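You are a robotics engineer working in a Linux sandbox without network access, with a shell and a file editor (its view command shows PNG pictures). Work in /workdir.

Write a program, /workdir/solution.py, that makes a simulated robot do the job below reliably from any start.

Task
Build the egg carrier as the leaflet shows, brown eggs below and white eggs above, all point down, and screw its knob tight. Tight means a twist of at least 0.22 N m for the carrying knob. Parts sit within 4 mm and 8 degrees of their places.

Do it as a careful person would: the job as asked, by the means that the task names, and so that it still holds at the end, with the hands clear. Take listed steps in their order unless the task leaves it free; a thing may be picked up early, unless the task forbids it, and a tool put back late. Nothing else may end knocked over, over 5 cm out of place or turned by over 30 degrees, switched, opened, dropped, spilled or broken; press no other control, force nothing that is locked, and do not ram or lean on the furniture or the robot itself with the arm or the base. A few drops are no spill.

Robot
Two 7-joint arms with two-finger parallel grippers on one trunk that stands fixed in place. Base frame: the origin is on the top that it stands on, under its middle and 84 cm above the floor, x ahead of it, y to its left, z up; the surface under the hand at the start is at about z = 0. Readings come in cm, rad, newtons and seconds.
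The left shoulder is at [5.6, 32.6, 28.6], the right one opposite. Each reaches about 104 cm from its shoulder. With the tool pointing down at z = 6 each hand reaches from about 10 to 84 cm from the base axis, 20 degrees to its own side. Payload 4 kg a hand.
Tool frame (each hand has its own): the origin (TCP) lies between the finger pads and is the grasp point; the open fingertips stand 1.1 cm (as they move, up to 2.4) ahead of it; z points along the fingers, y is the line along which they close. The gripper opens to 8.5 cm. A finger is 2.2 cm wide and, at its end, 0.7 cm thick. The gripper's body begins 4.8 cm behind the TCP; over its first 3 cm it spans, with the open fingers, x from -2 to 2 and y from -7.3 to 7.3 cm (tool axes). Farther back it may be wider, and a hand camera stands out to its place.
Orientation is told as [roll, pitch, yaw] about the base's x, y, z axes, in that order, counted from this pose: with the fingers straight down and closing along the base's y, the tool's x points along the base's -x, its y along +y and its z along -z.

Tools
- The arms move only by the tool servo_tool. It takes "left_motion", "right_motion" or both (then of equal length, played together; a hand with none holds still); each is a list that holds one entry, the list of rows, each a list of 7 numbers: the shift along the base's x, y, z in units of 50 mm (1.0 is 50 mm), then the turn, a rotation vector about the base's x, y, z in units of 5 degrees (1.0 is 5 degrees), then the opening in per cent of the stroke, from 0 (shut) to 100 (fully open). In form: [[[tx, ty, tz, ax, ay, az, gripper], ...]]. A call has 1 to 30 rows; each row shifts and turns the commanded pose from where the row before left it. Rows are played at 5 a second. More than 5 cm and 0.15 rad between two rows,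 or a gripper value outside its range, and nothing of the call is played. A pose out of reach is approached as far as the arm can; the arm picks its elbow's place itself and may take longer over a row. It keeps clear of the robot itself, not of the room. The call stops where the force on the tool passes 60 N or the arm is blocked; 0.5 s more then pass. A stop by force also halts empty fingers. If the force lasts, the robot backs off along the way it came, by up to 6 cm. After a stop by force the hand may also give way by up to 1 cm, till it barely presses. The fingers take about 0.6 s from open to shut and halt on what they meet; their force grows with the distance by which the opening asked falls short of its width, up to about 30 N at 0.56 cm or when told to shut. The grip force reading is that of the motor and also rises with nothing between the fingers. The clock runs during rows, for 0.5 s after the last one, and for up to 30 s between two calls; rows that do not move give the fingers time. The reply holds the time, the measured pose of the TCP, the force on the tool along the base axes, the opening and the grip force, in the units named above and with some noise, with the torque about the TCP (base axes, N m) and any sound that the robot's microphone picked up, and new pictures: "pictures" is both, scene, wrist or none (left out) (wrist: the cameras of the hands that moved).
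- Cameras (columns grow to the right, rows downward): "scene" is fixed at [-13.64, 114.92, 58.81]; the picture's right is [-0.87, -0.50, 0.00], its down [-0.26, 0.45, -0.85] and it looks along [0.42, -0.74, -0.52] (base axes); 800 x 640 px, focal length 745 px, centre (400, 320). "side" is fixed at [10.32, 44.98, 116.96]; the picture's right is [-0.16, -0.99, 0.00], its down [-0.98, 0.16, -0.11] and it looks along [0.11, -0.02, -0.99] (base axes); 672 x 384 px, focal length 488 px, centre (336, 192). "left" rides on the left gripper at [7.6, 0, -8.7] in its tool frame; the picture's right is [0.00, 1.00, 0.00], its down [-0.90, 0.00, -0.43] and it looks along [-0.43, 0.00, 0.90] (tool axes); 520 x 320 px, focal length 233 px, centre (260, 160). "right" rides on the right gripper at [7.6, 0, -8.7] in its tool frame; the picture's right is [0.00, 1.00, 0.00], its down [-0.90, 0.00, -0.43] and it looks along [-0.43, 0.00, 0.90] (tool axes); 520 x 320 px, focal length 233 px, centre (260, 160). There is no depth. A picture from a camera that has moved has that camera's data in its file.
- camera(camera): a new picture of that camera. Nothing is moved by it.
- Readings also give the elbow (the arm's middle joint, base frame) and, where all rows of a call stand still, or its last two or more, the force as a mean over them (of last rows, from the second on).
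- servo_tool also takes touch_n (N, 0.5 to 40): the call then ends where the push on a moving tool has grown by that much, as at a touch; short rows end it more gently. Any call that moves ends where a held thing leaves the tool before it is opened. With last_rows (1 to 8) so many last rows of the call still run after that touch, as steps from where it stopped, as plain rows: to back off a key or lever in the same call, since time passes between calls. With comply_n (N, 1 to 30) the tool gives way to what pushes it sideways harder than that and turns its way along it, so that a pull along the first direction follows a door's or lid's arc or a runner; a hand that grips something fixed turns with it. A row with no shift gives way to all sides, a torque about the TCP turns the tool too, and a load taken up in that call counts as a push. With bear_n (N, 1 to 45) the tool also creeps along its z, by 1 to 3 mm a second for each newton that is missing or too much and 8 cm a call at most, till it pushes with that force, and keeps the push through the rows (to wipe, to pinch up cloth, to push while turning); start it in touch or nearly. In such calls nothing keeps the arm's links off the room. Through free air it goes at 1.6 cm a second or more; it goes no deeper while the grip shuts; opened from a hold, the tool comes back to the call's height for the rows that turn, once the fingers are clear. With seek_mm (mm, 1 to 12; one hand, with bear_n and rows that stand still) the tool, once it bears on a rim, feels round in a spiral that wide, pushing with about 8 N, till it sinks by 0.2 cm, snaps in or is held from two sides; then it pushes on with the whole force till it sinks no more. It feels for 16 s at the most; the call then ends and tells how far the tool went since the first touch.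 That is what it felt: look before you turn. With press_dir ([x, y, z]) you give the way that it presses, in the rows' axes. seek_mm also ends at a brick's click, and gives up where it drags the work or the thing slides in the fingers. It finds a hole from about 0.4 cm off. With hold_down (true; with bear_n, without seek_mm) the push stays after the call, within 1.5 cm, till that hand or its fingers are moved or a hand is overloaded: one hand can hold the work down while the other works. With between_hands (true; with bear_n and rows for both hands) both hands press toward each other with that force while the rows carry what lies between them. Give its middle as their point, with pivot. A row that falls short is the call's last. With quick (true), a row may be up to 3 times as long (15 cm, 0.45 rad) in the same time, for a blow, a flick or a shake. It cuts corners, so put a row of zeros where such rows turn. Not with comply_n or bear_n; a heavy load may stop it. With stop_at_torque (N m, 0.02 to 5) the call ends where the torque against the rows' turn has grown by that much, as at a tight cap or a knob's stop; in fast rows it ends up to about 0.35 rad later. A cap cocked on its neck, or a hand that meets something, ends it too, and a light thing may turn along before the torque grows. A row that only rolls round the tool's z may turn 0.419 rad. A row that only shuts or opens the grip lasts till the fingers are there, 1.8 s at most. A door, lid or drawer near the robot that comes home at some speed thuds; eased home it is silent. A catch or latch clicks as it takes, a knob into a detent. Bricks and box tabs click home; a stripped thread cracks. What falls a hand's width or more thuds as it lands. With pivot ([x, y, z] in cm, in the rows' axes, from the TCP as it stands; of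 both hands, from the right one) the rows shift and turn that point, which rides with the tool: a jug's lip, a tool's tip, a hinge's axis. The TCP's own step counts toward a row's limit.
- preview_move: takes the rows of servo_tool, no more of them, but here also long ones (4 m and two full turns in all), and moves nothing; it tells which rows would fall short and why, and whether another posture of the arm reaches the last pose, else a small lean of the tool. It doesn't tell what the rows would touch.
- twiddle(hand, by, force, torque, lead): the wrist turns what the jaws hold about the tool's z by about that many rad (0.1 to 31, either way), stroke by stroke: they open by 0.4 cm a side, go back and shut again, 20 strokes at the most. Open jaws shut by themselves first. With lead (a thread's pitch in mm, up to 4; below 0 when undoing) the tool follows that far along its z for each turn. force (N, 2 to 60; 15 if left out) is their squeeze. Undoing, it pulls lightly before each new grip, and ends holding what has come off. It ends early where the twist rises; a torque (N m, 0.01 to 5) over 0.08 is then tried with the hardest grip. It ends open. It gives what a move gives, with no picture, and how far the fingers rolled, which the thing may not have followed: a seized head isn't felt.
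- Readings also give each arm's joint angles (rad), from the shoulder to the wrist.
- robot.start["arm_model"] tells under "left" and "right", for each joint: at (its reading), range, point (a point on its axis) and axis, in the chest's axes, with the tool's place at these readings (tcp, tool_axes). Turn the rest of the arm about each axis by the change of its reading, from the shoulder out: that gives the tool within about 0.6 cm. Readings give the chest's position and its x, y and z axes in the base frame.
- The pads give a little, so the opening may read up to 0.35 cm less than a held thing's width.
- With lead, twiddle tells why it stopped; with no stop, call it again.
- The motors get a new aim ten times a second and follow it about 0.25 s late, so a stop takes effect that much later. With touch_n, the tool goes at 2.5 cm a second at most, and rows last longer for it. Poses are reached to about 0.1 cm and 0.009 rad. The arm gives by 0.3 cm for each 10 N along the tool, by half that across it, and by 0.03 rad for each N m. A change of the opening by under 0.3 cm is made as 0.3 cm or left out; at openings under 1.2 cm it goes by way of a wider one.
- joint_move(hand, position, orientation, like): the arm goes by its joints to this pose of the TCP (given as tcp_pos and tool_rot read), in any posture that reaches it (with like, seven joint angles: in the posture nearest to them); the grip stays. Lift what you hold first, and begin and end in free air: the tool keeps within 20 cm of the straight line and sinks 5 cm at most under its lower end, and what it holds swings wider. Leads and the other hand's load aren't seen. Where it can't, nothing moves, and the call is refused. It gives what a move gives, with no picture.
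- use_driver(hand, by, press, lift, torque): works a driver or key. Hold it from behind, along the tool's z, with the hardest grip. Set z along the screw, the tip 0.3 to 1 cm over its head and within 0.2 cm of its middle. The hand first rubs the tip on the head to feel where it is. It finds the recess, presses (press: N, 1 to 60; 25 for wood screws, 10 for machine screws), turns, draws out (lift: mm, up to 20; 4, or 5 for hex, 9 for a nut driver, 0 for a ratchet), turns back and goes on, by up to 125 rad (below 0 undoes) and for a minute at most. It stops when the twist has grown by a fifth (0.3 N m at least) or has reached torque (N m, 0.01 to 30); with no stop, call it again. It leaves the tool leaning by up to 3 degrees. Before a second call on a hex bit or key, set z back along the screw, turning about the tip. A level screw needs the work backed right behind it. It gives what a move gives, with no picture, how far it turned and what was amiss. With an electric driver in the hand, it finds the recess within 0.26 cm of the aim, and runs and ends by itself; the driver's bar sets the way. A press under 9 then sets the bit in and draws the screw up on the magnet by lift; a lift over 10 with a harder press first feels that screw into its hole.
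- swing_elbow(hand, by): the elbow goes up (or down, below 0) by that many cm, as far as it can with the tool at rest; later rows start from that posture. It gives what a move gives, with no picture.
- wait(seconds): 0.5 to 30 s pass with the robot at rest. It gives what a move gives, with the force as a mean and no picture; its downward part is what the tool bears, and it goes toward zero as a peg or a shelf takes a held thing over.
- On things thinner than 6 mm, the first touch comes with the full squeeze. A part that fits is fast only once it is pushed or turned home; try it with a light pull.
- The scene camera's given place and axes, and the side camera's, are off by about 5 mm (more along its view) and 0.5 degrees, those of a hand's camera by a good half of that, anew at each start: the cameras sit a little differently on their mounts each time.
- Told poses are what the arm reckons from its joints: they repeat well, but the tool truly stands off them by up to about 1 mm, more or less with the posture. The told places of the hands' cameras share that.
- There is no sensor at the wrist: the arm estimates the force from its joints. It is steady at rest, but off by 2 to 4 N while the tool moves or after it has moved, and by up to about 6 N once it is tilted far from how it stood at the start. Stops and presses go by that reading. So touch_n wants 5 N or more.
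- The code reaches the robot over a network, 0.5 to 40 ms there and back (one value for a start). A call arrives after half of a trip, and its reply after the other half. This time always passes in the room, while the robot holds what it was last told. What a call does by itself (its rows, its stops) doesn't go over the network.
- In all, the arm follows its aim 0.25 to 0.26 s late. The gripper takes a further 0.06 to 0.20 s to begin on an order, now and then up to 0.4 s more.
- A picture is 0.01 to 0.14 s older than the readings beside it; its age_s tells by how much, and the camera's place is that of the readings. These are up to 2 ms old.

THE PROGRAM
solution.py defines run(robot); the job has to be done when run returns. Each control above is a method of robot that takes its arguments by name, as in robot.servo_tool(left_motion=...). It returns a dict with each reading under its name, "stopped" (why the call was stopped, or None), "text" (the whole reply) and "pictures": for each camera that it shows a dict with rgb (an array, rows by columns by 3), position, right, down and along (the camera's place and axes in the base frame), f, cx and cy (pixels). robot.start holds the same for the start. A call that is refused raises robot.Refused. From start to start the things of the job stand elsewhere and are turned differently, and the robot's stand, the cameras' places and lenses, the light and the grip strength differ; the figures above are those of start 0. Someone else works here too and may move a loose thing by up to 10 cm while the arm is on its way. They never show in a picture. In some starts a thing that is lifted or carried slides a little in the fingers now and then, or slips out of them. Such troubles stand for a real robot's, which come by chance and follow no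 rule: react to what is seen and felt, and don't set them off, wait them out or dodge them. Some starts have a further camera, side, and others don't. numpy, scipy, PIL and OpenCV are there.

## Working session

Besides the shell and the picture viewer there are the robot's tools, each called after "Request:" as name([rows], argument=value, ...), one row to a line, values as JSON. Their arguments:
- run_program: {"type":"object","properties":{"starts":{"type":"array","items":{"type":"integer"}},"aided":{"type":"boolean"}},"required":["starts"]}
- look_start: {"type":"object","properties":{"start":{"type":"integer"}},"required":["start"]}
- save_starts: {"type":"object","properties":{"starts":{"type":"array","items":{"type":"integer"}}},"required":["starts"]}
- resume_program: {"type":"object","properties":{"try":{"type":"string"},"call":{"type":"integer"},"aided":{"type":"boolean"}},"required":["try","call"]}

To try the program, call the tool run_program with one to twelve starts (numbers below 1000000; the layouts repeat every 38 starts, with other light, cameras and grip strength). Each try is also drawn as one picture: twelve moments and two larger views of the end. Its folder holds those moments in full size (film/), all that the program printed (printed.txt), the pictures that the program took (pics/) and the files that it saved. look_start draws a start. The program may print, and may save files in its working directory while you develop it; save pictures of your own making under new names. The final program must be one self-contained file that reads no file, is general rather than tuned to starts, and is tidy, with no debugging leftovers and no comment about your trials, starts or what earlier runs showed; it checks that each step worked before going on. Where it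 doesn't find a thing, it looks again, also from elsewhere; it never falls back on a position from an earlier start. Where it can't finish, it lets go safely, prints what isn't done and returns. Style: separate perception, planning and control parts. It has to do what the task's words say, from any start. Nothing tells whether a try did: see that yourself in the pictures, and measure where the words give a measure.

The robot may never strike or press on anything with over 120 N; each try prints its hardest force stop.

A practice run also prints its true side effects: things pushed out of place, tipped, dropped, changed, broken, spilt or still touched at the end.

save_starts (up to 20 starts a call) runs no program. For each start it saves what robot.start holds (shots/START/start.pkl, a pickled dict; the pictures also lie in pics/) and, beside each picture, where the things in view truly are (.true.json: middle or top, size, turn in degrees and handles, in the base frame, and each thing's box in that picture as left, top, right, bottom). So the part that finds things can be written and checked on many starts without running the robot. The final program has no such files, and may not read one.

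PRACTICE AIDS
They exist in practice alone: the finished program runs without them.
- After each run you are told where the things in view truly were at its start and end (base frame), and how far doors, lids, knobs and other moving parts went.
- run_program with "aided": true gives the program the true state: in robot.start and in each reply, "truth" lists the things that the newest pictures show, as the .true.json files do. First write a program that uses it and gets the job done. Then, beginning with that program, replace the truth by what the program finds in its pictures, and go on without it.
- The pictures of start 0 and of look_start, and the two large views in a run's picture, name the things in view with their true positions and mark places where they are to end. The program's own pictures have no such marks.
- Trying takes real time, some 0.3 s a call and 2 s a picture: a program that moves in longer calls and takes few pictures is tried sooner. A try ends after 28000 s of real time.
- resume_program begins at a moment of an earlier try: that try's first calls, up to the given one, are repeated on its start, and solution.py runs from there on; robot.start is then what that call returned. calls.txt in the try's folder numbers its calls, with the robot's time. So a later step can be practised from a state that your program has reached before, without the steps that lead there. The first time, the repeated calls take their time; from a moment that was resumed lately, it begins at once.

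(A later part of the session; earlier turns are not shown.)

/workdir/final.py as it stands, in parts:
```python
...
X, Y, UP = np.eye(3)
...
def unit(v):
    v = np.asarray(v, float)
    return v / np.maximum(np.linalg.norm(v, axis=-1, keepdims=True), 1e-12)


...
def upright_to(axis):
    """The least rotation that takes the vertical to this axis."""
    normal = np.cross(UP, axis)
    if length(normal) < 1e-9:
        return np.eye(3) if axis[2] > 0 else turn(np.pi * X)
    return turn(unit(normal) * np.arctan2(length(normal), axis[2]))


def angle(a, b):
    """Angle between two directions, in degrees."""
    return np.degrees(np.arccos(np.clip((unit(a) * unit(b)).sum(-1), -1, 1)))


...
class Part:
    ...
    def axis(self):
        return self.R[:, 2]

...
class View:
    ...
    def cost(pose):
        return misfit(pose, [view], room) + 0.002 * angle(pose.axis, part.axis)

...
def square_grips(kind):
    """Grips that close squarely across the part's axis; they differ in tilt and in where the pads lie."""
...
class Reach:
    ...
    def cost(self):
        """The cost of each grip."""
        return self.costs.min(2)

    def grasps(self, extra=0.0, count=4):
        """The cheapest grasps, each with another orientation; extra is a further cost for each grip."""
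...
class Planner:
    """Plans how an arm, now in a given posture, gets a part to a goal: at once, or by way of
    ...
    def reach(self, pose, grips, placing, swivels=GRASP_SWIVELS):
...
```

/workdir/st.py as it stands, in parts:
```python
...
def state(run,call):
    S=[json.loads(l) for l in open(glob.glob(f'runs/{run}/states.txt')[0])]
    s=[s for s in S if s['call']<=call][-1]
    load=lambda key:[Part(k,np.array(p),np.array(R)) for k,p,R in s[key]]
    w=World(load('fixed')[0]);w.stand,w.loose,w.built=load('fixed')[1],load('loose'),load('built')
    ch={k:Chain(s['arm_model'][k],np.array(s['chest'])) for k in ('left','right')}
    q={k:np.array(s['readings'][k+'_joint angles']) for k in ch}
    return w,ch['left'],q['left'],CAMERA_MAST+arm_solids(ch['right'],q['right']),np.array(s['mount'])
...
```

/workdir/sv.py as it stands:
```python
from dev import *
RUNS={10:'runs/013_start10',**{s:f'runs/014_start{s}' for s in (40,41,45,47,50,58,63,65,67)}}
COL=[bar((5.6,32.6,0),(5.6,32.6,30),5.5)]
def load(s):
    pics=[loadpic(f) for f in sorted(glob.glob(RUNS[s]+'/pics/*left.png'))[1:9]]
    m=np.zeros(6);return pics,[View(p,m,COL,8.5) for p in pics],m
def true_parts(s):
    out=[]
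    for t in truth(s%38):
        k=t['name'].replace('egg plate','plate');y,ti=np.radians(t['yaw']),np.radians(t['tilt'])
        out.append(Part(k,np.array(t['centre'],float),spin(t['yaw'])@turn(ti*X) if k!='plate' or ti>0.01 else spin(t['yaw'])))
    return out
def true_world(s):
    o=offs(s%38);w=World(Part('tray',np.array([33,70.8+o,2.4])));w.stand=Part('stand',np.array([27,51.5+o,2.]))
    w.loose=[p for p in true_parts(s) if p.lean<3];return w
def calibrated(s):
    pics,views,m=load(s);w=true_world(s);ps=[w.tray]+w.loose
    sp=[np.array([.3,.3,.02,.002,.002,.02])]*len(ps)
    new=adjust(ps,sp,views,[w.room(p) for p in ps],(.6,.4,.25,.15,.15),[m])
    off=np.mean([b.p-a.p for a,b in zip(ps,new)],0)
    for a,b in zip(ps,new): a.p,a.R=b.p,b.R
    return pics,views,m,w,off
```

```bash
cd /workdir && cut -c1-220 runs/030_start329/log.txt | head -70; tail -8 runs/030_start329/log.txt | cut -c1-220
```

```text
[0 p0 t0 c1 m162] tray [(0.34, array([34.7 , 70.39,  2.4 ])), (0.37, array([28.11, 71.28,  2.4 ])), (0.49, array([33.05, 70.68,  2.4 ]))]
[48 p8 t81 c6 m163] fixtures [32.93 71.    2.4 ] 0.41 (array([26.97, 51.6 ,  2.01]), np.float64(0.7776494289083441))
[62 p10 t108 c60 m231] mount [-0.02 -0.01  0.4   0.14 -0.13 -0.04] missing ['brown egg']
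[62 p10 t108 c60 m231]     tray [32.95 70.86  2.33] lean 0.1 0.62
[62 p10 t108 c60 m231]     stand [26.92 51.51  1.98] lean 0.1 0.84
[62 p10 t108 c60 m231]     plate [38.46 16.53  2.46] lean 0.1 yaw 30.2 (err [-0.04  0.03 -0.04] true 0 yaw 30.0) 0.82
[62 p10 t108 c60 m231]     plate [20.66 -5.65  2.48] lean 0.3 yaw 12.7 (err [-0.04 -0.05 -0.02] true 0 yaw 13.0) 0.79
[62 p10 t108 c60 m231]     lid [40.85 48.41  2.48] lean 0.1 yaw 2.6 0.75
[62 p10 t108 c60 m231]     brown egg [21.41 31.35  4.25] lean 0.0 (err [-0.09  0.05  0.05] true 0) 0.83
[62 p10 t108 c60 m231]     brown egg [29.92 70.85  4.55] lean 0.0 (err [-0.08  0.05 -0.05] true 0) 0.72
[62 p10 t108 c60 m231]     brown egg [29.91 76.85  4.57] lean 0.1 (err [-0.09  0.05 -0.03] true 0) 0.68
[62 p10 t108 c60 m231]     brown egg [23.93 70.85  4.58] lean 0.1 (err [-0.07  0.05 -0.02] true 0) 0.67
[62 p10 t108 c60 m231]     brown egg [23.92 64.85  4.57] lean 0.1 (err [-0.08  0.05 -0.03] true 0) 0.67
[62 p10 t108 c60 m231]     white egg [35.91 70.86  4.58] lean 0.1 (err [-0.09  0.06 -0.02] true 0) 0.83
[62 p10 t108 c60 m231]     white egg [35.91 64.83  4.59] lean 0.1 (err [-0.09  0.03 -0.01] true 0) 0.86
[62 p10 t108 c60 m231]     white egg [35.92 76.86  4.57] lean 0.1 (err [-0.08  0.06 -0.03] true 0) 0.85
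[62 p10 t108 c60 m231]     white egg [41.9  70.83  4.59] lean 0.1 (err [-0.1   0.03 -0.01] true 0) 0.83
[62 p10 t108 c60 m231]     white egg [41.94 76.86  4.56] lean 0.1 (err [-0.06  0.06 -0.04] true 0) 0.81
[62 p10 t108 c60 m231]     white egg [41.92 64.83  4.6 ] lean 0.1 (err [-0.08  0.03 -0.  ] true 0) 0.8
[62 p10 t108 c60 m231]     long spacer [22.69  7.89  3.49] lean 0.1 0.69
[62 p10 t108 c61 m231]     short spacer [38.31 35.82  2.39] lean 0.0 (err [-0.09  0.02 -0.01] true 0) 0.65
[62 p10 t108 c61 m231]     knob [47.12  1.48  3.19] lean 0.1 0.62
[62 p10 t108 c61 m231]     long spacer [15.65 41.6   0.99] lean 90.0 (err [-0.15 -0.   -0.01] true 90) 0.56
[104 p18 t208 c67 m231]   slid tray [32.95 70.87  2.33] by [-0.    0.01  0.  ] presence 0.78
[104 p18 t208 c69 m231] found None ['brown egg [23.88 76.87  4.57] lean 0.1 (err [-0.12  0.07 -0.03] true 0)'] missing []
[104 p18 t208 c69 m231] == PLACE short spacer [26.92 51.51  3.58]
[104 p18 t208 c72 m369]   options [3.86]
[104 p18 t208 c72 m369]   take short spacer [38.31 35.82  2.39] lean 0.0 (err [-0.09  0.02 -0.01] true 0) 4 to goal
[108 p19 t219 c73 m369]   locate short spacer [38.29 36.    2.4 ] lean 0.0 (err [-0.11  0.2  -0.  ] true 0) moved [-0.02  0.18  0.01] presence 0.79
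[111 p20 t224 c73 m369]   locate short spacer [38.29 36.05  2.4 ] lean 0.0 (err [-0.11  0.25 -0.  ] true 0) moved [-0.01  0.18  0.01] presence 0.7
[112 p20 t225 c73 m369]   gripped 1.99 tool lean 44.81 q [-1.17  0.93 -0.59  2.13 -0.43  0.59 -0.72]
[118 p21 t232 c73 m369]   in hand short spacer [26.93 51.31 23.31] lean 0.2 (err [ 0.03 -0.09 -0.09] true 0) slid [-0.07 -0.08  0.21] [0. 0. 0.] presence 0.68 misfit 0.35 0.35
[118 p21 t232 c73 m369]   stand 0.7
[118 p21 t232 c73 m369]   hover tool lean 44.79 q [-1.4   0.32  0.    1.99 -0.57  1.44 -0.6 ]
[121 p21 t240 c73 m369]     arm [26.3  52.27  6.53] None F [-0.5, 0.4, -2.8] T [-0.16 -0.15  0.18] w 1.99 | None 
[122 p22 t240 c73 m369]   built short spacer [26.89 51.48  4.22] lean 1.0 (err [-0.01 -0.02 -0.08] true 0) off [-0.02 -0.03 -0.02] presence 0.55 1
[123 p22 t243 c73 m369]     arm [26.28 52.32  5.84] [-0.02  0.05  0.75] F [0.1, 1.1, -0.9] T [-0.22 -0.02  0.13] w 1.99 | stopped in row 9 touch, as far along as the tool got 
[124 p22 t244 c73 m369]     arm [26.31 52.26  5.83] [ 0.01 -0.01  0.74] F [-1.0, 1.1, -1.4] T [-0.19 -0.1   0.34] w 1.99 | stopped in row 5 touch, as far along as the tool got 
[124 p22 t244 c73 m369]   seated -0.06 tool off plan [ 0.01 -0.03 -0.04]
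[127 p23 t249 c73 m369]   built short spacer [26.92 51.51  3.58] lean 0.0 (err [-0.08  0.01 -0.02] true 0) off [0. 0. 0.] presence 0.5 1
[127 p23 t249 c78 m369] == CLEAR WAY long spacer [15.65 41.6   0.99] lean 90.0 (err [-0.15 -0.   -0.01] true 90)
[140 p26 t269 c79 m369]   examined long spacer [15.67 41.55  0.76] lean 91.2 (err [-0.13 -0.05 -0.24] true 90) was [15.65 41.6   0.99] 90.0 presence 0.78 misfit 0.32
[140 p26 t269 c94 m369]   options [inf]
[140 p26 t269 c94 m369]   take long spacer [15.67 41.55  0.76] lean 91.2 (err [-0.13 -0.05 -0.24] true 90) 0 to goal
[140 p26 t269 c94 m369] == PLACE plate [26.92 51.51  5.68]
[140 p26 t269 c96 m369]   options [4.37]
[140 p26 t269 c96 m369]   take plate [38.46 16.53  2.46] lean 0.1 yaw 30.2 (err [-0.04  0.03 -0.04] true 0 yaw 30.0) 4 to goal
[145 p27 t293 c97 m369]   locate plate [38.4  16.47  2.5 ] lean 0.0 yaw 30.3 (err [-0.1  -0.03 -0.  ] true 0 yaw 30.0) moved [-0.05 -0.05  0.03] presence 0.89
[148 p28 t298 c97 m369]   locate plate [38.43 16.46  2.51] lean 0.0 yaw 30.1 (err [-0.07 -0.04  0.01] true 0 yaw 30.0) moved [-0.02 -0.06  0.04] presence 0.91
[149 p28 t300 c97 m369]   gripped 2.06 tool lean 52.6 q [-1.04  1.47 -1.22  2.2   0.93  0.47  0.96]
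[155 p29 t308 c97 m369]   in hand plate [26.78 51.44 23.6 ] lean 0.5 yaw 29.7 (err [-0.12 -0.06  0.  ] true 0 yaw 30.0) slid [0.09 0.09 0.06] [ 0.43 -0.09 -0.2 ] presence 0.87 misfit 0.29 0.29
[155 p29 t308 c97 m369]   taken as seen
[155 p29 t308 c97 m369]   stand 0.5
[155 p29 t308 c97 m369]   hover tool lean 52.77 q [-1.74  0.93 -1.16  1.58  0.07  1.68  2.09]
[158 p29 t316 c97 m369]     arm [27.05 52.79  8.37] None F [-0.4, 0.2, -2.2] T [-0.07  0.09  0.08] w 2.06 | None 
[159 p30 t316 c97 m369]   built plate [26.94 51.52  6.28] lean 0.4 yaw 30.2 (err [-0.06  0.02 -0.02] true 0 yaw 30.0) off [ 0.02  0.01 -0.02] presence 0.82 1
[160 p30 t319 c97 m369]     arm [26.99 52.78  7.8 ] [-0.06 -0.01  0.83] F [-0.6, -0.4, -0.2] T [-0.06  0.02  0.32] w 2.06 | stopped in row 8 touch, as far along as the tool got 
[161 p30 t320 c97 m369]     arm [27.03 52.8   7.8 ] [-0.02  0.01  0.83] F [-0.8, 0.3, -0.3] T [-0.2   0.01  0.28] w 2.06 | stopped in row 4 touch, as far along as the tool got 
[161 p30 t320 c97 m369]   seated 0.03 tool off plan [0.04 0.   0.04]
[164 p31 t324 c97 m369]   built plate [27.02 51.52  5.64] lean 0.5 yaw 30.1 (err [ 0.02 -0.08 -0.06] true 0 yaw 30.0) off [ 0.1   0.01 -0.04] presence 0.77 1
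[164 p31 t324 c99 m369] == PLACE brown egg [22.33 48.86  6.13]
[164 p31 t324 c100 m369]   options [3.8]
[164 p31 t324 c100 m369]   take brown egg [21.41 31.35  4.25] lean 0.0 (err [-0.09  0.05  0.05] true 0) 4 to goal
[169 p32 t332 c100 m369]   locate brown egg [21.41 31.28  4.25] lean 0.0 (err [-0.09 -0.02  0.05] true 0) moved [ 0.01 -0.07  0.  ] presence 0.86
[172 p33 t337 c100 m369]   locate brown egg [21.4  31.25  4.24] lean 0.0 (err [-0.1  -0.05  0.04] true 0) moved [-0.01 -0.09 -0.  ] presence 0.89
[173 p33 t338 c100 m369]   gripped 4.23 tool lean 37.82 q [-1.09  1.04 -1.06  2.27  0.57  0.92  1.94]
[179 p34 t348 c100 m369]   in hand brown egg [22.24 48.83 13.03] lean 0.2 (err [-0.06 -0.07 -0.07] true 1) slid [-0.08  0.06  0.06] [-0.  0.  0.] presence 0.84 misfit 0.17 0.17
[179 p34 t348 c100 m369]   stand 0.85
[179 p34 t348 c100 m369]   on post plate [26.96 51.55  5.66] lean 0.3 yaw 30.0 (err [-0.04 -0.05 -0.04] true 0 yaw 30.0) misfits [0.29 0.66 0.68]
[179 p34 t348 c100 m369]   hover tool lean 37.8 q [-2.02  0.59 -0.83  2.2  -0.14  0.92  2.26]
[512 p97 t900 c161 m369]   in hole white egg [26.83 56.78 12.5 ] lean 1.4 (err [-0.07 -0.02 -0.  ] true 2) off [-0.04 -0.03 -0.04] presence 0.94 4
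[512 p97 t900 c161 m369]   in hole white egg [26.94 46.18 12.45] lean 0.9 (err [-0.06 -0.02 -0.05] true 1) off [-0.03 -0.03 -0.08] presence 0.86 4
[512 p97 t900 c161 m369]   in hole white egg [22.27 54.09 12.44] lean 0.5 (err [-0.13 -0.01 -0.06] true 0) off [-0.03 -0.02 -0.09] presence 0.95 4
[512 p97 t900 c161 m369]   in hole white egg [31.5  48.88 12.43] lean 0.0 (err [-0.1  -0.02  0.03] true 0) off [-0.04 -0.02 -0.1 ] presence 0.81 4
[512 p97 t900 c161 m369] == PLACE long spacer [26.92 51.51 15.28]
[524 p99 t921 c162 m369]   examined long spacer [15.7  41.58  0.87] lean 90.7 (err [-0.1  -0.02 -0.13] true 90) was [15.67 41.55  0.76] 91.21 presence 0.74 misfit 0.34
[524 p99 t921 c178 m369]   options [inf]
[524 p99 t921 c178 m369]   take long spacer [15.7  41.58  0.87] lean 90.7 (err [-0.1  -0.02 -0.13] true 90) 0 to goal
```

```bash
cd /workdir && cat src/e2_grasp.py
```

```text
# =============================================================================
# Planning: grasps
# =============================================================================

RISE = 7.0              # the hand comes straight down from this far over a grasp
OVER_POST = 1.5         # and a part that goes on the post from this far over its top
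STEEPEST = 70.0         # the most that the tool leans from the vertical, in degrees
GRASP_SWIVELS = (-95, -75, -50, -25, 0, 25, 50, 75, 95)


@dataclass
class Grips:
    """Ways to hold a part, in the part's frame: tool orientations R (t, 3, 3) and, for each of them,
    tool positions p (t, n, 3) with their costs (t, n).  The fingers then stand the width apart."""
    R: np.ndarray
    p: np.ndarray
    cost: np.ndarray
    width: float

    @staticmethod
    def of(held, width):
        """The one grip by which a part, given in the tool frame, is held."""
        return Grips(held.R.T[None], -(held.p @ held.R)[None, None], np.zeros((1, 1)), width)

    def only(self, allowed):
        return replace(self, cost=np.where(allowed, self.cost, np.inf))


@cache
def square_grips(kind):
    """Grips that close squarely across the part's axis; they differ in tilt and in where the pads lie."""
    width, low, high = SHAPES[kind].grip
    holed, span = SHAPES[kind].hole_ring, 90 if kind.endswith("spacer") else 180
    tilt, phase = grid(np.arange(-60, 61, 7.5), (0, 15, 30, 45)) if holed else grid(np.arange(-span, span, 7.5), (0,))
    R = tool_axes(phase, tilt)
    if low == high:
        aside, height = grid((-0.45, -0.2, 0, 0.2, 0.45), (low, low + 0.25))
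    else:
        pitch = 0.165 if kind == "short spacer" else 0.33
        aside, height = grid(np.arange(-0.66, 0.67, pitch), np.arange(high + 0.1, max(low, -0.2), -pitch))
    middle = aside[:, None] * (spin(phase) @ X)[:, None] + height[:, None] * UP
    p = middle - (finger_tip(width) - 0.9) * R[:, None, :, 2]
    x, _, z = np.moveaxis((np.linspace(low, high, 24)[:, None] * UP - p[:, :, None]) @ R[:, None], -1, 0)
    inside = np.minimum(1.1 - np.abs(x), finger_tip(width) - z)
    hold = 2 * inside.max(-1) if low == high else (high - low) * (inside > 0.05).mean(-1)
    return Grips(R, p, np.where(hold > 0.95, 1.5 / np.maximum(hold, 0.95), np.inf), width)


@cache
def skew_grips(kind, skew):
    """Grips on an egg that close askew to its axis by so many degrees: enough to get it out of a corner."""
    shape, (side, tilt) = SHAPES[kind], grid((-1, 1), np.arange(-180, 180, 10))
    width = 2 * np.hypot(shape.radius * np.cos(np.radians(skew)), shape.half_height * np.sin(np.radians(skew)))
    R = turn(np.radians(skew * side)[:, None] * X) @ tool_axes(0 * tilt, tilt)
    p = 0.15 * UP - (finger_tip(width) - np.array([[1.2], [0.85]])) * R[:, None, :, 2]
    return Grips(R, p, np.tile([1.5, 2.0], (len(R), 1)) + skew / 90, width)


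def twins(part, pitch):
    """The orientations in which a part looks the same as in its own, so many degrees apart if it is round."""
    if part.shape.hole_ring:
        return part.R @ spin(np.arange(0, 360, 60))
    level = spin(np.degrees(np.arctan2(part.axis[1], part.axis[0]))) @ turn(np.radians(part.lean) * Y)
    turns = (level if part.lean > 15 else upright_to(part.axis)) @ spin(np.arange(0, 360, pitch))
    return np.vstack([turns, turns @ upright_to(-UP)]) if part.is_spacer else turns


@dataclass
class Grasp:
    """A tool pose at a part, with the posture from which the hand comes down to it, so far above."""
    p: np.ndarray
    R: np.ndarray
    q: np.ndarray
    rise: float
    width: float
    opening: float

    def following(self, start, end, with_holes=False):
        """This grasp moved along with a part from one pose to another.  A turn about the part's own
        axis counts only where its holes are to be followed."""
        Q = end.R @ start.R.T if with_holes else start.R @ upright_to(end.axis @ start.R) @ start.R.T
        return replace(self, p=end.p + Q @ (self.p - start.p), R=Q @ self.R)

    def near(self, other):
        return length(self.p - other.p) < 0.35 and length(turn_between(self.R, other.R)) < 0.07


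def crowding(gap, ample):
    """The cost of a gap that is less than ample."""
    share = gap / ample
    return 0.6 / np.maximum(share, 0.12) - 0.6 + 12 * np.maximum(0.12 - share, 0)


class Reach:
    """What it costs an arm to hold a part in one pose, for each grip and each twin of the pose.  The
    hand, opened by the play, has to clear the space on its way down and up.  A plan keeps a reserve
    of room, which the grip that the hand really has may use up."""

    def __init__(self, space, now, part, grips, play, rise, swivels):
        self.chain, self.width, self.rise = space.chain, grips.width, rise
        self.reserve = 1.0 if grips.cost.size > 1 else 0.0
        self.opening = grips.width + play
        frames = twins(part, 15 if self.reserve else 5)
        self.R = frames @ grips.R[:, None]
        self.p = part.p + np.einsum("sij,tnj->tnsi", frames, grips.p)
        lean = angle(self.R[..., 2], -UP)
        steepness = (lean / 70) ** 2 + np.maximum(lean - 55, 0) / 10
        steepness[lean >= STEEPEST + 10 * (1 - self.reserve)] = np.inf
        self.costs = grips.cost[..., None] + steepness[:, None]
        self.q = np.zeros((*lean.shape, 7))
        self._rate_hand(space)
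        self._rate_arm(space, now, swivels)

    def _rate_hand(self, space):
        pads = finger_pads(self.opening) + (0, 0, finger_tip(self.width) - finger_tip(self.opening), 0)
        body = hand_balls(self.opening)
        for balls, least, ample, lifts in ((pads, 0.1, 0.6, (0, 0.45, 1.3, 2.6)), (body[:44], 0.12, 1.0, (0, 1.5, 4)),
                                           (body[44:], 0.45, 2.0, (0, 3.5, self.rise))):
            gap, least = np.full(self.costs.shape, ample), least - 0.25 * (1 - self.reserve)
            for lift in lifts:
                t, _, s = index = np.nonzero(np.isfinite(self.costs) & (gap > least))
                there = space.hand_gap(self.p[index] + lift * UP, self.R[t, s], balls, ample)
                gap[index] = np.minimum(gap[index], there)
            self.costs += np.where(gap > least, crowding(gap, ample), np.inf)

    def _rate_arm(self, space, now, swivels):
        t, s = np.nonzero(np.isfinite(self.costs).any(1))
        p, R = self.p[t, self.costs[t, :, s].argmin(1), s], self.R[t, s]
        index, q = self.chain.postures(p + self.rise * UP, R, swivels, slack=0.06)
        best = np.full(self.q.shape[:2], np.inf)
        if len(q):
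            _, gap, slack = space.follow(q, [(p[index] + share * self.rise * UP, R[index]) for share in (0.5, 0.0)])
            possible = (gap > 0.1 + 0.4 * self.reserve) & (slack > 0.04 + 0.05 * self.reserve)
            cost = (0.3 * joint_distance(q, now) + 0.5 * awkwardness(self.chain, q) + crowding(gap, 3.0)
                    + 8 * np.maximum(0.25 - slack, 0) + np.where(possible, 0, np.inf))
            order = np.argsort(-cost)
            best[t[index[order]], s[index[order]]] = cost[order]
            self.q[t[index[order]], s[index[order]]] = q[order]
        self.costs += best[:, None]

    @property
    def cost(self):
        """The cost of each grip."""
        return self.costs.min(2)

    def grasps(self, extra=0.0, count=4):
        """The cheapest grasps, each with another orientation; extra is a further cost for each grip."""
        costs = self.costs + np.asarray(extra)[..., None]
        for t, s in np.transpose(np.unravel_index(np.argsort(costs.min(1), axis=None)[:count], self.q.shape[:2])):
            n = np.argmin(costs[t, :, s])
            if np.isfinite(costs[t, n, s]):
                p, R = self.p[t, n, s], self.R[t, s]
                (q,), _ = self.chain.track(self.q[t, s][None], p + self.rise * UP, R)
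                yield Grasp(p, R, q, self.rise, self.width, self.opening)


class Planner:
    """Plans how an arm, now in a given posture, gets a part to a goal: at once, or by way of
    stages where it sets the part down to take it anew.  fixtures are the solids beyond the world's."""

    GOOD_ENOUGH, STAGE_COST = 7.5, 2.0

    def __init__(self, world, chain, now, fixtures, part):
        self.world, self.chain, self.now, self.part = world, chain, now, part
        self.solids = world.solids([part]) + fixtures

    def reach(self, pose, grips, placing, swivels=GRASP_SWIVELS):
        space = Space(self.chain, self.solids + ([] if placing else pose.solids()))
        play = (0.55 if placing else 0.9) if pose.is_egg else (0.8 if placing else 1.3)
        bottom = pose.p[2] - pose.drop()
        rise = max(RISE, LOW_LAYER + 1 - bottom)
        if self.world.on_post(pose):
            rise = max(self.world.post_top + OVER_POST - bottom, 0 if placing else 4.5)
        return Reach(space, self.now, pose, grips, play, rise, swivels)

    def in_place(self):
        """The grasps by which the part can be held where it is."""
        return list(self.reach(self.part, square_grips(self.part.kind), False).grasps())

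    def from_above(self):
        """The grasps that have the tool in line with the part's axis, and the elbow straight up: in
        any other posture the elbow swings out while the tool rolls."""
        grips = square_grips(self.part.kind)
        in_line = (angle(grips.R[:, :, 2], -UP) < 1)[:, None] & (length(grips.p[..., :2]) < 0.01)
        return list(self.reach(self.part, grips.only(in_line), False, swivels=(0,)).grasps())

    def refuge(self, grips):
        """The stage on which the part, held like that, is best set down; None if there is none."""
        costs = [(self.reach(stage, grips, True).cost.min() + stage.lean / 30, stage) for stage in self.stages()]
        cost, stage = min(costs, key=lambda pair: pair[0])
        return stage if np.isfinite(cost) else None

    def transfer(self, goal):
        """The grasps to try on the part, and the pose to which it then goes; no grasps if there is no way."""
        grips = square_grips(goal.kind)
        final = self.reach(goal, grips, True).cost
        start = self.reach(self.part, grips.only(np.isfinite(final)), False)
        options = [((start.cost + final).min(), start, final, goal)]
        if options[0][0] > self.GOOD_ENOUGH and np.isfinite(final).any():
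            stages = self.stages()
            costs = np.array([self.reach(stage, grips, False).cost for stage in stages])
            onward = (costs + final).min((1, 2)) + self.STAGE_COST
            onward = np.minimum(onward, ((costs[:, None] + costs).min((2, 3)) + onward).min(1) + self.STAGE_COST)
            for skew in range(0, 91 if goal.is_egg else 1, 15):
                held = skew_grips(goal.kind, skew) if skew else grips
                start = self.reach(self.part, held, False)
                for stage, cost, rest in sorted(zip(stages, costs, onward), key=lambda stop: stop[2]):
                    if start.cost.min() + rest + 1.5 < min(option[0] for option in options) and not self._is_at(stage):
                        cost = self.reach(stage, held.only(np.isfinite(start.cost)), True).cost if skew else cost
                        options.append(((start.cost + cost).min() + rest, start, cost, stage))
        log('  options', np.array(sorted(o[0] for o in options)[:4]))  # DEV
        total, start, extra, target = min(options, key=lambda option: option[0])
        return list(start.grasps(extra)) if np.isfinite(total) else [], target

    def _is_at(self, pose):
        apart = angle(pose.axis, self.part.axis)
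        return length(pose.p - self.part.p) < 3 and (apart < 25 or (pose.is_spacer and apart > 155))

    def free_spots(self):
        """A few free spots on the mat, well apart; the best is the freest that is within easy reach."""
        world = self.world
        spots = world.spots(1.5)
        spots = spots[world.floor(spots) == MAT_TOP]
        edge = np.min(world.kitchen.mat.half[:2] - np.abs(spots - world.kitchen.mat.p)[:, :2], 1)
        things = Obstacles([solid for solid in self.solids if solid.p[2] + solid.half[2] > MAT_TOP + 0.1])
        free = np.minimum(things.clearance(spots[:, None] + UP, np.zeros(1), 16.0), edge + 1) - self.part.shape.radius
        far = length((spots - self.chain.base)[:, :2])
        under_shelf = np.maximum((spots - world.kitchen.origin)[:, 0] - 5, 0)
        merit = np.minimum(free, 5) - 0.1 * np.abs(far - 42) - 0.15 * under_shelf - 0.02 * length(spots - world.stand.p)
        chosen = []
        for k in np.argsort(-merit):
            if not chosen or (len(chosen) < 3 and free[k] > 2.5 and length(spots[k] - chosen).min() > 14):
                chosen.append(spots[k])
        return chosen

    def stages(self):
        """Poses in which the part can be set down: on the mat, or in the tray."""
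        world, part, kind = self.world, self.part, self.part.kind
        turns = [] if part.is_egg else [part.R if part.lean < 3 else np.eye(3)]
        if part.is_egg or part.lean > 15 and not part.shape.hole_ring:
            leans = [90] if not part.is_egg else [EGG_LYING] + [part.lean] * int(EGG_LYING + 10 < part.lean < 125)
            turns += [spin(heading) @ turn(np.radians(lean) * Y) for lean in leans
                      for heading in range(0, 180 if part.is_spacer else 360, 60)]
        poses = [Part(kind, spot + Part(kind, spot, R).drop() * UP, R) for spot in self.free_spots() for R in turns]
        if part.is_egg:
            seats = world.tray.holes() + EGG_SEAT * UP
            others = np.array([other.p for other in world.parts() if other is not part and other is not world.tray])
            apart = np.sort(length(seats[:, None] - others), 1)
            order = np.argsort(-np.minimum(apart[:, :3], 9).sum(1))
            poses += [Part(kind, seats[k]) for k in order if apart[k, 0] > 4.5][:4]
        return poses

    def hole_order(self, plate):
        """The plate's holes in opposite pairs, which keep it level; those hardest to reach come first,
        while they have no neighbours."""
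        eggs = [Part(self.part.kind, hole + EGG_SEAT * UP) for hole in plate.holes()]
        bare, costs = self.solids, []
        for egg in eggs:
            self.solids = bare + [solid for other in eggs if other is not egg for solid in other.solids()]
            costs.append(self.reach(egg, square_grips(egg.kind), True).cost.min())
        self.solids = bare
        pairs = sorted(range(3), key=lambda k: -max(costs[k], costs[k + 3]))
        return [k for pair in pairs for k in (pair, pair + 3)]
```

```bash
cd /workdir && cat src/e1_space.py; cat st.py
```

```text
# =============================================================================
# Planning: room to move
# =============================================================================

JOINT_COST = np.array([1.0, 1.0, 0.8, 0.8, 0.4, 0.5, 0.25])
JOINT_SWEEP = np.array([60.0, 70.0, 50.0, 55.0, 30.0, 32.0, 10.0])   # cm of motion per rad, at most
MOST_LEAN = 88.0        # on its ways the tool never points upward
MOST_SAG = 1.5          # rad, of the upper arm: a lower elbow would be lifted by the robot itself


def joint_distance(a, b):
    return length((a - b) * JOINT_COST)


def joint_line(a, b):
    """Postures on the straight way from one to another, a few cm apart."""
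    return np.linspace(a, b, 3 + int(np.abs(b - a) @ JOINT_SWEEP / 3.5 + np.abs(b - a).sum() / 0.3))


class Space:
    """The room that one arm has among a set of solids.  Gaps to the robot's own body count for less,
    by the factor shyness."""

    def __init__(self, chain, solids, shyness=1.0):
        self.chain, self.shyness = chain, shyness
        self.room = Obstacles(solids)
        self.own = Obstacles(column(chain) + CAMERA_MAST)

    def _own_gap(self, centres, radii, limit=3.0):
        return self.own.clearance(centres, radii, limit * self.shyness) / self.shyness

    def hand_gap(self, p, R, balls, limit=3.0):
        """Clearance of the balls that ride with the tool, at each of the poses."""
        centres = carried(balls, p, R)
        return np.minimum(self.room.clearance(centres, balls[:, 3], limit), self._own_gap(centres, balls[:, 3], limit))

    def arm_gap(self, q):
        """Clearance of the links from the room, and of the arm from itself, in each posture."""
        p, R, points, axes = self.chain.frames(q)
        (upper, upper_radii), (fore, fore_radii) = self.chain.link_balls(points, axes)
        folded = length(carried(HAND_ROUGH, p, R)[:, :, None] - upper[:, None]) - HAND_ROUGH[:, 3:] - upper_radii
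        return np.min([self.room.clearance(upper, upper_radii), self.room.clearance(fore, fore_radii),
                       self._own_gap(fore[:, 2:], fore_radii[2:]), folded.min((1, 2)) / self.shyness,
                       (MOST_LEAN - angle(R[:, :, 2], -UP)) / 3], 0)

    def gap(self, q, balls):
        p, R, _, _ = self.chain.frames(q)
        return np.minimum(self.hand_gap(p, R, balls), self.arm_gap(q))

    def gaps_along(self, a, b, balls):
        return self.gap(joint_line(a, b), balls)

    def follow(self, q, poses):
        """Plays tool poses from the postures q as the servo would.  Returns the last postures
        and, for each, the least room for the links and the least slack of the joints."""
        gap, slack = self.arm_gap(q), self.chain.slack(q)
        for p, R in poses:
            q, miss = self.chain.track(q, p, R)
            gap = np.minimum(gap, self.arm_gap(q))
            slack = np.minimum(slack, np.where(miss < 0.05, self.chain.slack(q), -1.0))
        return q, gap, slack


class Router:
    """Finds a way between two postures that is made of a few straight joint motions."""

    def __init__(self, space, balls, start, goal, margin):
        self.space, self.balls, self.margin = space, balls, margin
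        self.ends = np.array([start, goal])
        self.end_gaps = space.gap(self.ends, balls) - 0.15
        self.rng = np.random.default_rng(0)

    def way(self, tries):
        """The postures to go through after the start, or None.  Grows a tree from each end."""
        start, goal = self.ends
        if self._advance(start, goal) is goal:
            return [goal]
        trees = [[(start,)], [(goal,)]]
        for n, aim in enumerate(self._aims(tries)):
            side = n % 2
            reached = self._grow(trees[side], aim, 1.2)
            met = reached and self._grow(trees[1 - side], reached[-1], np.inf)
            if met and met[-1] is reached[-1]:
                way = list(reached + met[-2::-1])
                return self._straighten(way[::-1] if side else way)[1:]
        return None

    def _free(self, q):
        """Which postures have room and the elbow up; near an end, no more is asked than that end has."""
        away = np.abs(q[:, None] - self.ends) @ JOINT_SWEEP
        sag = np.maximum((np.abs(self.ends[:, 1]) + 0.02 - 0.002 * away).max(1), MOST_SAG)
        margin = np.minimum((self.end_gaps + 0.12 * away).min(1), self.margin)
        return (np.abs(q[:, 1]) < sag) & (self.space.gap(q, self.balls) >= margin)

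    def _advance(self, a, b):
        """How far the arm gets from a toward b: b itself, a posture on the way, or None."""
        q = joint_line(a, b)
        for first in range(1, len(q), 24):
            free = self._free(q[first:first + 24])
            if not free.all():
                last = int(0.8 * (first + np.argmin(free) - 1))
                return q[last] if last > 1 else None
        return b

    def _grow(self, tree, aim, stride):
        far = joint_distance(np.array([branch[-1] for branch in tree]), aim)
        branch = tree[np.argmin(far)]
        if far.min() > stride:
            aim = branch[-1] + (aim - branch[-1]) * stride / far.min()
        end = self._advance(branch[-1], aim)
        if end is not None:
            tree.append(branch + (end,))
            return tree[-1]
        return None

    def _aims(self, n):
        """Postures to grow toward: the ends with the hand drawn back, then ones round the direct way."""
        chain, rng, (start, goal) = self.space.chain, self.rng, self.ends
        q = np.tile(self.ends, (n // 2, 1))
        p, R, _, _ = chain.frames(q)
        back = rng.uniform((-26, -12, -4), (3, 12, 18), (n, 3)) * rng.uniform(0.25, 1, (n, 1))
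        q = q + rng.normal(0, 0.15, (n, 7))
        drawn, _ = chain.track(q, p + back, turn(rng.normal(0, 0.12, (n, 3))) @ R, steps=4)
        between = start + (goal - start) * rng.uniform(-0.1, 1.1, (n, 1))
        between += rng.normal(0, 1, (n, 7)) * np.minimum(0.25 + 0.006 * np.arange(n), 1.3)[:, None]
        aims = np.where((rng.random(n) < 0.3 + 0.9 ** np.arange(n))[:, None], drawn, between)
        return np.clip(aims, chain.low + 0.1, chain.high - 0.1)

    def _straighten(self, way):
        def passable(*stops):
            return all(self._advance(a, b) is b for a, b in zip(stops, stops[1:]))

        for share in (0.6, 0.5, 0.3, 0.0):
            i = 0
            while i < len(way) - 2:
                far = next((j for j in range(len(way) - 1, i + 1, -1) if passable(way[i], way[j])), i + 1)
                way, i = way[:i + 1] + way[far:], i + 1
            for i in range(1, len(way) - 1 if share else 0):
                before, after = way[i - 1], way[i + 1]
                behind, ahead = joint_distance(before, way[i]), joint_distance(way[i], after)
                pull = share * (before + behind / (behind + ahead) * (after - before) - way[i])
                for joints in (np.ones(7), np.arange(7) == 6, np.arange(7) >= 4, np.arange(7) % 2 == 0):
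                    if passable(before, way[i] + pull * joints, after):
                        way[i] = way[i] + pull * joints
                        break
        return way


def route(space, balls, start, goal):
    """A way with a wide berth if there is one, else with a narrow one."""
    if space.gap(goal[None], balls)[0] < -0.3:
        return None
    for margin, tries in ((2.2, 120), (0.8, 400), (0.3, 600)):
        way = Router(space, balls, start, goal, margin).way(tries)
        if way is not None:
            return way
    return None


def awkwardness(chain, q):
    """A cost for postures near a joint's end or with the upper arm or forearm wound far round."""
    wound = np.maximum(np.abs(q[:, 2]) - 1.5, 0) + np.maximum(np.abs(q[:, 4]) - 1.7, 0)
    return 1.5 * wound + 6 * np.maximum(0.3 - chain.slack(q), 0)


def good_postures(space, now, p, R, costs, balls, count=4):
    """The cheapest free postures that reach one of the poses, counting the way there."""
    free = np.flatnonzero(space.hand_gap(p, R, balls) > 2.0)
    index, q = space.chain.postures(p[free], R[free], slack=0.12)
    if not len(q):
        return []
    gap = space.arm_gap(q)
    cost = costs[free][index] + joint_distance(q, now) + awkwardness(space.chain, q) + (3 - gap)
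    chosen = []
    for posture in q[gap > 1.5][np.argsort(cost[gap > 1.5])]:
        if len(chosen) < count and all(joint_distance(posture, other) > 0.5 for other in chosen):
            chosen.append(posture)
    return chosen


def plan_rest(space, now, balls):
    """Postures in which an arm stands aside, out to its own side."""
    ahead, aside, height, heading = grid((8, 16), (14, 22), (6, 10, 16), np.arange(0, 360, 30))
    shoulder = space.chain.shoulder
    p = shoulder + np.stack([ahead, np.sign(shoulder[1]) * aside, height], 1)
    return good_postures(space, now, p, tool_axes(heading, 0 * heading), -aside / 4, balls)


def plan_look(space, now, balls, room, targets, distance, steepest, earlier):
    """Postures in which the hand camera shows the targets, from other sides than the earlier views
    and, if it can be, looking down no more steeply than given, in degrees."""
    heading, tilt, far = grid(np.arange(0, 360, 30), (-45, -30, -15, 0, 15, 30, 45), (0.85, 1.0, 1.25))
    R = tool_axes(heading, tilt)
    eyes = targets.mean(0) - distance * far[:, None] * (R @ CAMERA_AXES @ unit([0, -0.15, 1]))
    sight = targets - eyes[:, None]
    x, y, z = np.moveaxis(sight @ R @ CAMERA_AXES, -1, 0)
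    worth = np.where((np.abs(x) < z) & (y > -0.58 * z) & (y < np.where(np.abs(x) < 0.2 * z, 0.45, 0.1) * z), 1.0, 0.0)
    slope = 90 - angle(sight, -UP)
    worth *= np.minimum(1.25 * distance / length(sight), 1)
    worth *= np.clip(np.minimum(slope / 36, 1 + (steepest - slope) / 45), 0, 1)
    novelty = np.full(worth.shape, 1.3)
    for view in earlier:
        apart = angle(sight, targets - view.eye) / 50 + angle(R @ Y, view.axes[:, 0])[:, None] / 450
        novelty = np.where(view.sees(targets, room), np.minimum(novelty, np.minimum(apart, 1)), novelty)
    for eye, row in zip(eyes, worth):
        row[row > 0] *= ~room.hide(targets[row > 0], eye)
    gain = (worth * novelty).mean(1)
    useful = gain > 0.05
    return good_postures(space, now, (eyes - R @ CAMERA_AT)[useful], R[useful], -9 * gain[useful], balls)
from sv import *
def state(run,call):
    S=[json.loads(l) for l in open(glob.glob(f'runs/{run}/states.txt')[0])]
    s=[s for s in S if s['call']<=call][-1]
    load=lambda key:[Part(k,np.array(p),np.array(R)) for k,p,R in s[key]]
    w=World(load('fixed')[0]);w.stand,w.loose,w.built=load('fixed')[1],load('loose'),load('built')
    ch={k:Chain(s['arm_model'][k],np.array(s['chest'])) for k in ('left','right')}
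    q={k:np.array(s['readings'][k+'_joint angles']) for k in ch}
    return w,ch['left'],q['left'],CAMERA_MAST+arm_solids(ch['right'],q['right']),np.array(s['mount'])
log=lambda *a:print(*a)
def picfile(run,n): return sorted(glob.glob(f'runs/{run}'+'/pics/*_left.png'),key=lambda f:int(os.path.basename(f).split('_')[0]))[n]
def snapinfo(run,n):
    f=f'runs/{run}'+'/snaps.txt'
    return [s for s in map(json.loads,open(f)) if s['n']==n][0] if os.path.exists(f) else None
def view(run,n,width=5.2):
    s=snapinfo(run,n);w,ch,q,fx,m=state(run,max(s['call'],first(run)) if s else 99)
    return View(loadpic(picfile(run,n)),m,fx+(arm_solids(ch,np.array(s['q']))[:-2] if s else column(ch)),s['width'] if s else width)
def first(run): return json.loads(open(glob.glob(f'runs/{run}/states.txt')[0]).readline())['call']
def crop(run,n,v,parts,room,half=60,s=3):
    im=draw(v,loadpic(picfile(run,n))['rgb'],parts,room,s);u,y=(v.project(np.mean([p.p for p in parts],0)[None])[0][0]*s).astype(int)
    im=np.pad(im,((half*s,)*2,(half*s,)*2,(0,0)));return im[max(y,0):max(y,0)+2*half*s,max(u,0):max(u,0)+2*half*s]
```

```bash
cd /workdir && cat > t80.py <<'EOF'
from st import *
import time
run='030_start329'
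w,ch,q,fx,m=state(run,127)
print([ (p.kind,p.p.round(1),round(p.lean)) for p in w.loose], [p.kind for p in w.built])
part=[p for p in w.loose if p.kind=='long spacer' and p.lean>45][0]
print(part.axis, part.p)
for z,fix in ((part.p[2],0),(0.76,0),(1.0,1)):
    part.p[2]=z
    if fix:
        a=part.axis.copy();a[2]=0;part.R=upright_to(unit(a))
    pl=Planner(w,ch,q,fx,part)
    g=square_grips('long spacer')
    r=pl.reach(part,g,False)
    print(z,np.isfinite(r.cost).sum(),r.cost.min())
    for gr in r.grasps():
        print('  lean',angle(gr.R[:,2],-UP).round(),gr.q.round(2), gr.p.round(2))
EOF
python t80.py; grep -h -A3 "CLEAR WAY" runs/0[12]*/log.txt | cut -c1-200 | head -60
```

```text
[('plate', array([38.5, 16.5,  2.5]), 0), ('plate', array([20.7, -5.7,  2.5]), 0), ('lid', array([40.8, 48.4,  2.5]), 0), ('brown egg', array([21.4, 31.4,  4.2]), 0), ('brown egg', array([29.9, 70.9,  4.6]), 0), ('brown egg', array([29.9, 76.9,  4.6]), 0), ('brown egg', array([23.9, 70.8,  4.6]), 0), ('brown egg', array([23.9, 64.8,  4.6]), 0), ('white egg', array([35.9, 70.9,  4.6]), 0), ('white egg', array([35.9, 64.8,  4.6]), 0), ('white egg', array([35.9, 76.9,  4.6]), 0), ('white egg', array([41.9, 70.9,  4.6]), 0), ('white egg', array([41.9, 76.9,  4.6]), 0), ('white egg', array([41.9, 64.9,  4.6]), 0), ('long spacer', array([22.7,  7.9,  3.5]), 0), ('short spacer', array([38.3, 35.8,  2.4]), 0), ('knob', array([47.1,  1.5,  3.2]), 0), ('long spacer', array([15.7, 41.6,  1. ]), 90), ('brown egg', array([23.9, 76.9,  4.6]), 0)] []
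[1. 0. 0.] [15.65 41.6   0.99]
0.988241498003507 29 2.8328195139514856
  lean 37.0 [-1.08  0.93 -1.22  2.28  0.68  1.37 -0.74] [16.47 41.6   2.86]
  lean 37.0 [-1.08  0.93 -1.22  2.28  0.68  1.37  2.4 ] [16.47 41.6   2.86]
  lean 45.0 [-0.99  1.01 -1.13  2.2   0.65  1.45  2.41] [16.63 41.6   2.73]
  lean 30.0 [-1.17  0.87 -1.32  2.34  0.72  1.3  -0.74] [16.97 41.6   2.98]
0.76 0 inf
1.0 29 2.7684103035184044
  lean 38.0 [-1.08  0.93 -1.22  2.28  0.68  1.37 -0.74] [16.48 41.6   2.88]
  lean 38.0 [-1.08  0.93 -1.22  2.28  0.68  1.37  2.4 ] [16.48 41.6   2.88]
  lean 45.0 [-0.99  1.01 -1.13  2.2   0.65  1.45  2.41] [16.63 41.6   2.74]
  lean 30.0 [-1.17  0.87 -1.32  2.34  0.72  1.3  -0.74] [16.97 41.6   2.99]
[80 p15 t163 c36] == CLEAR WAY brown egg [12.59 28.85  2.06] lean 85.0 (err [-0.01  0.05 -0.04] true 85)
[98 p18 t191 c38]   examined brown egg [12.61 28.82  2.11] lean 83.1 (err [0.01 0.02 0.01] true 85) was [12.59 28.85  2.06] 84.99 presence 0.8 misfit 0.29
[98 p18 t191 c46]   options [11.38 11.44 11.56 11.95]
[98 p18 t191 c46]   take brown egg [12.61 28.82  2.11] lean 83.1 (err [0.01 0.02 0.01] true 85) 4 to brown egg [35.03  6.97  3.52] lean 80.0
--
[97 p15 t200 c86] == CLEAR WAY white egg [37.22 39.71  4.25] lean 0.0 (err [-0.08  0.01  0.05] true 0)
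[97 p15 t200 c87]   options [3.05]
[97 p15 t200 c87]   take white egg [37.22 39.71  4.25] lean 0.0 (err [-0.08  0.01  0.05] true 0) 4 to goal
[101 p16 t213 c87]   locate white egg [37.21 39.72  4.25] lean 0.0 (err [-0.09  0.02  0.05] true 0) moved [-0.01  0.01  0.  ] presence 0.89
```

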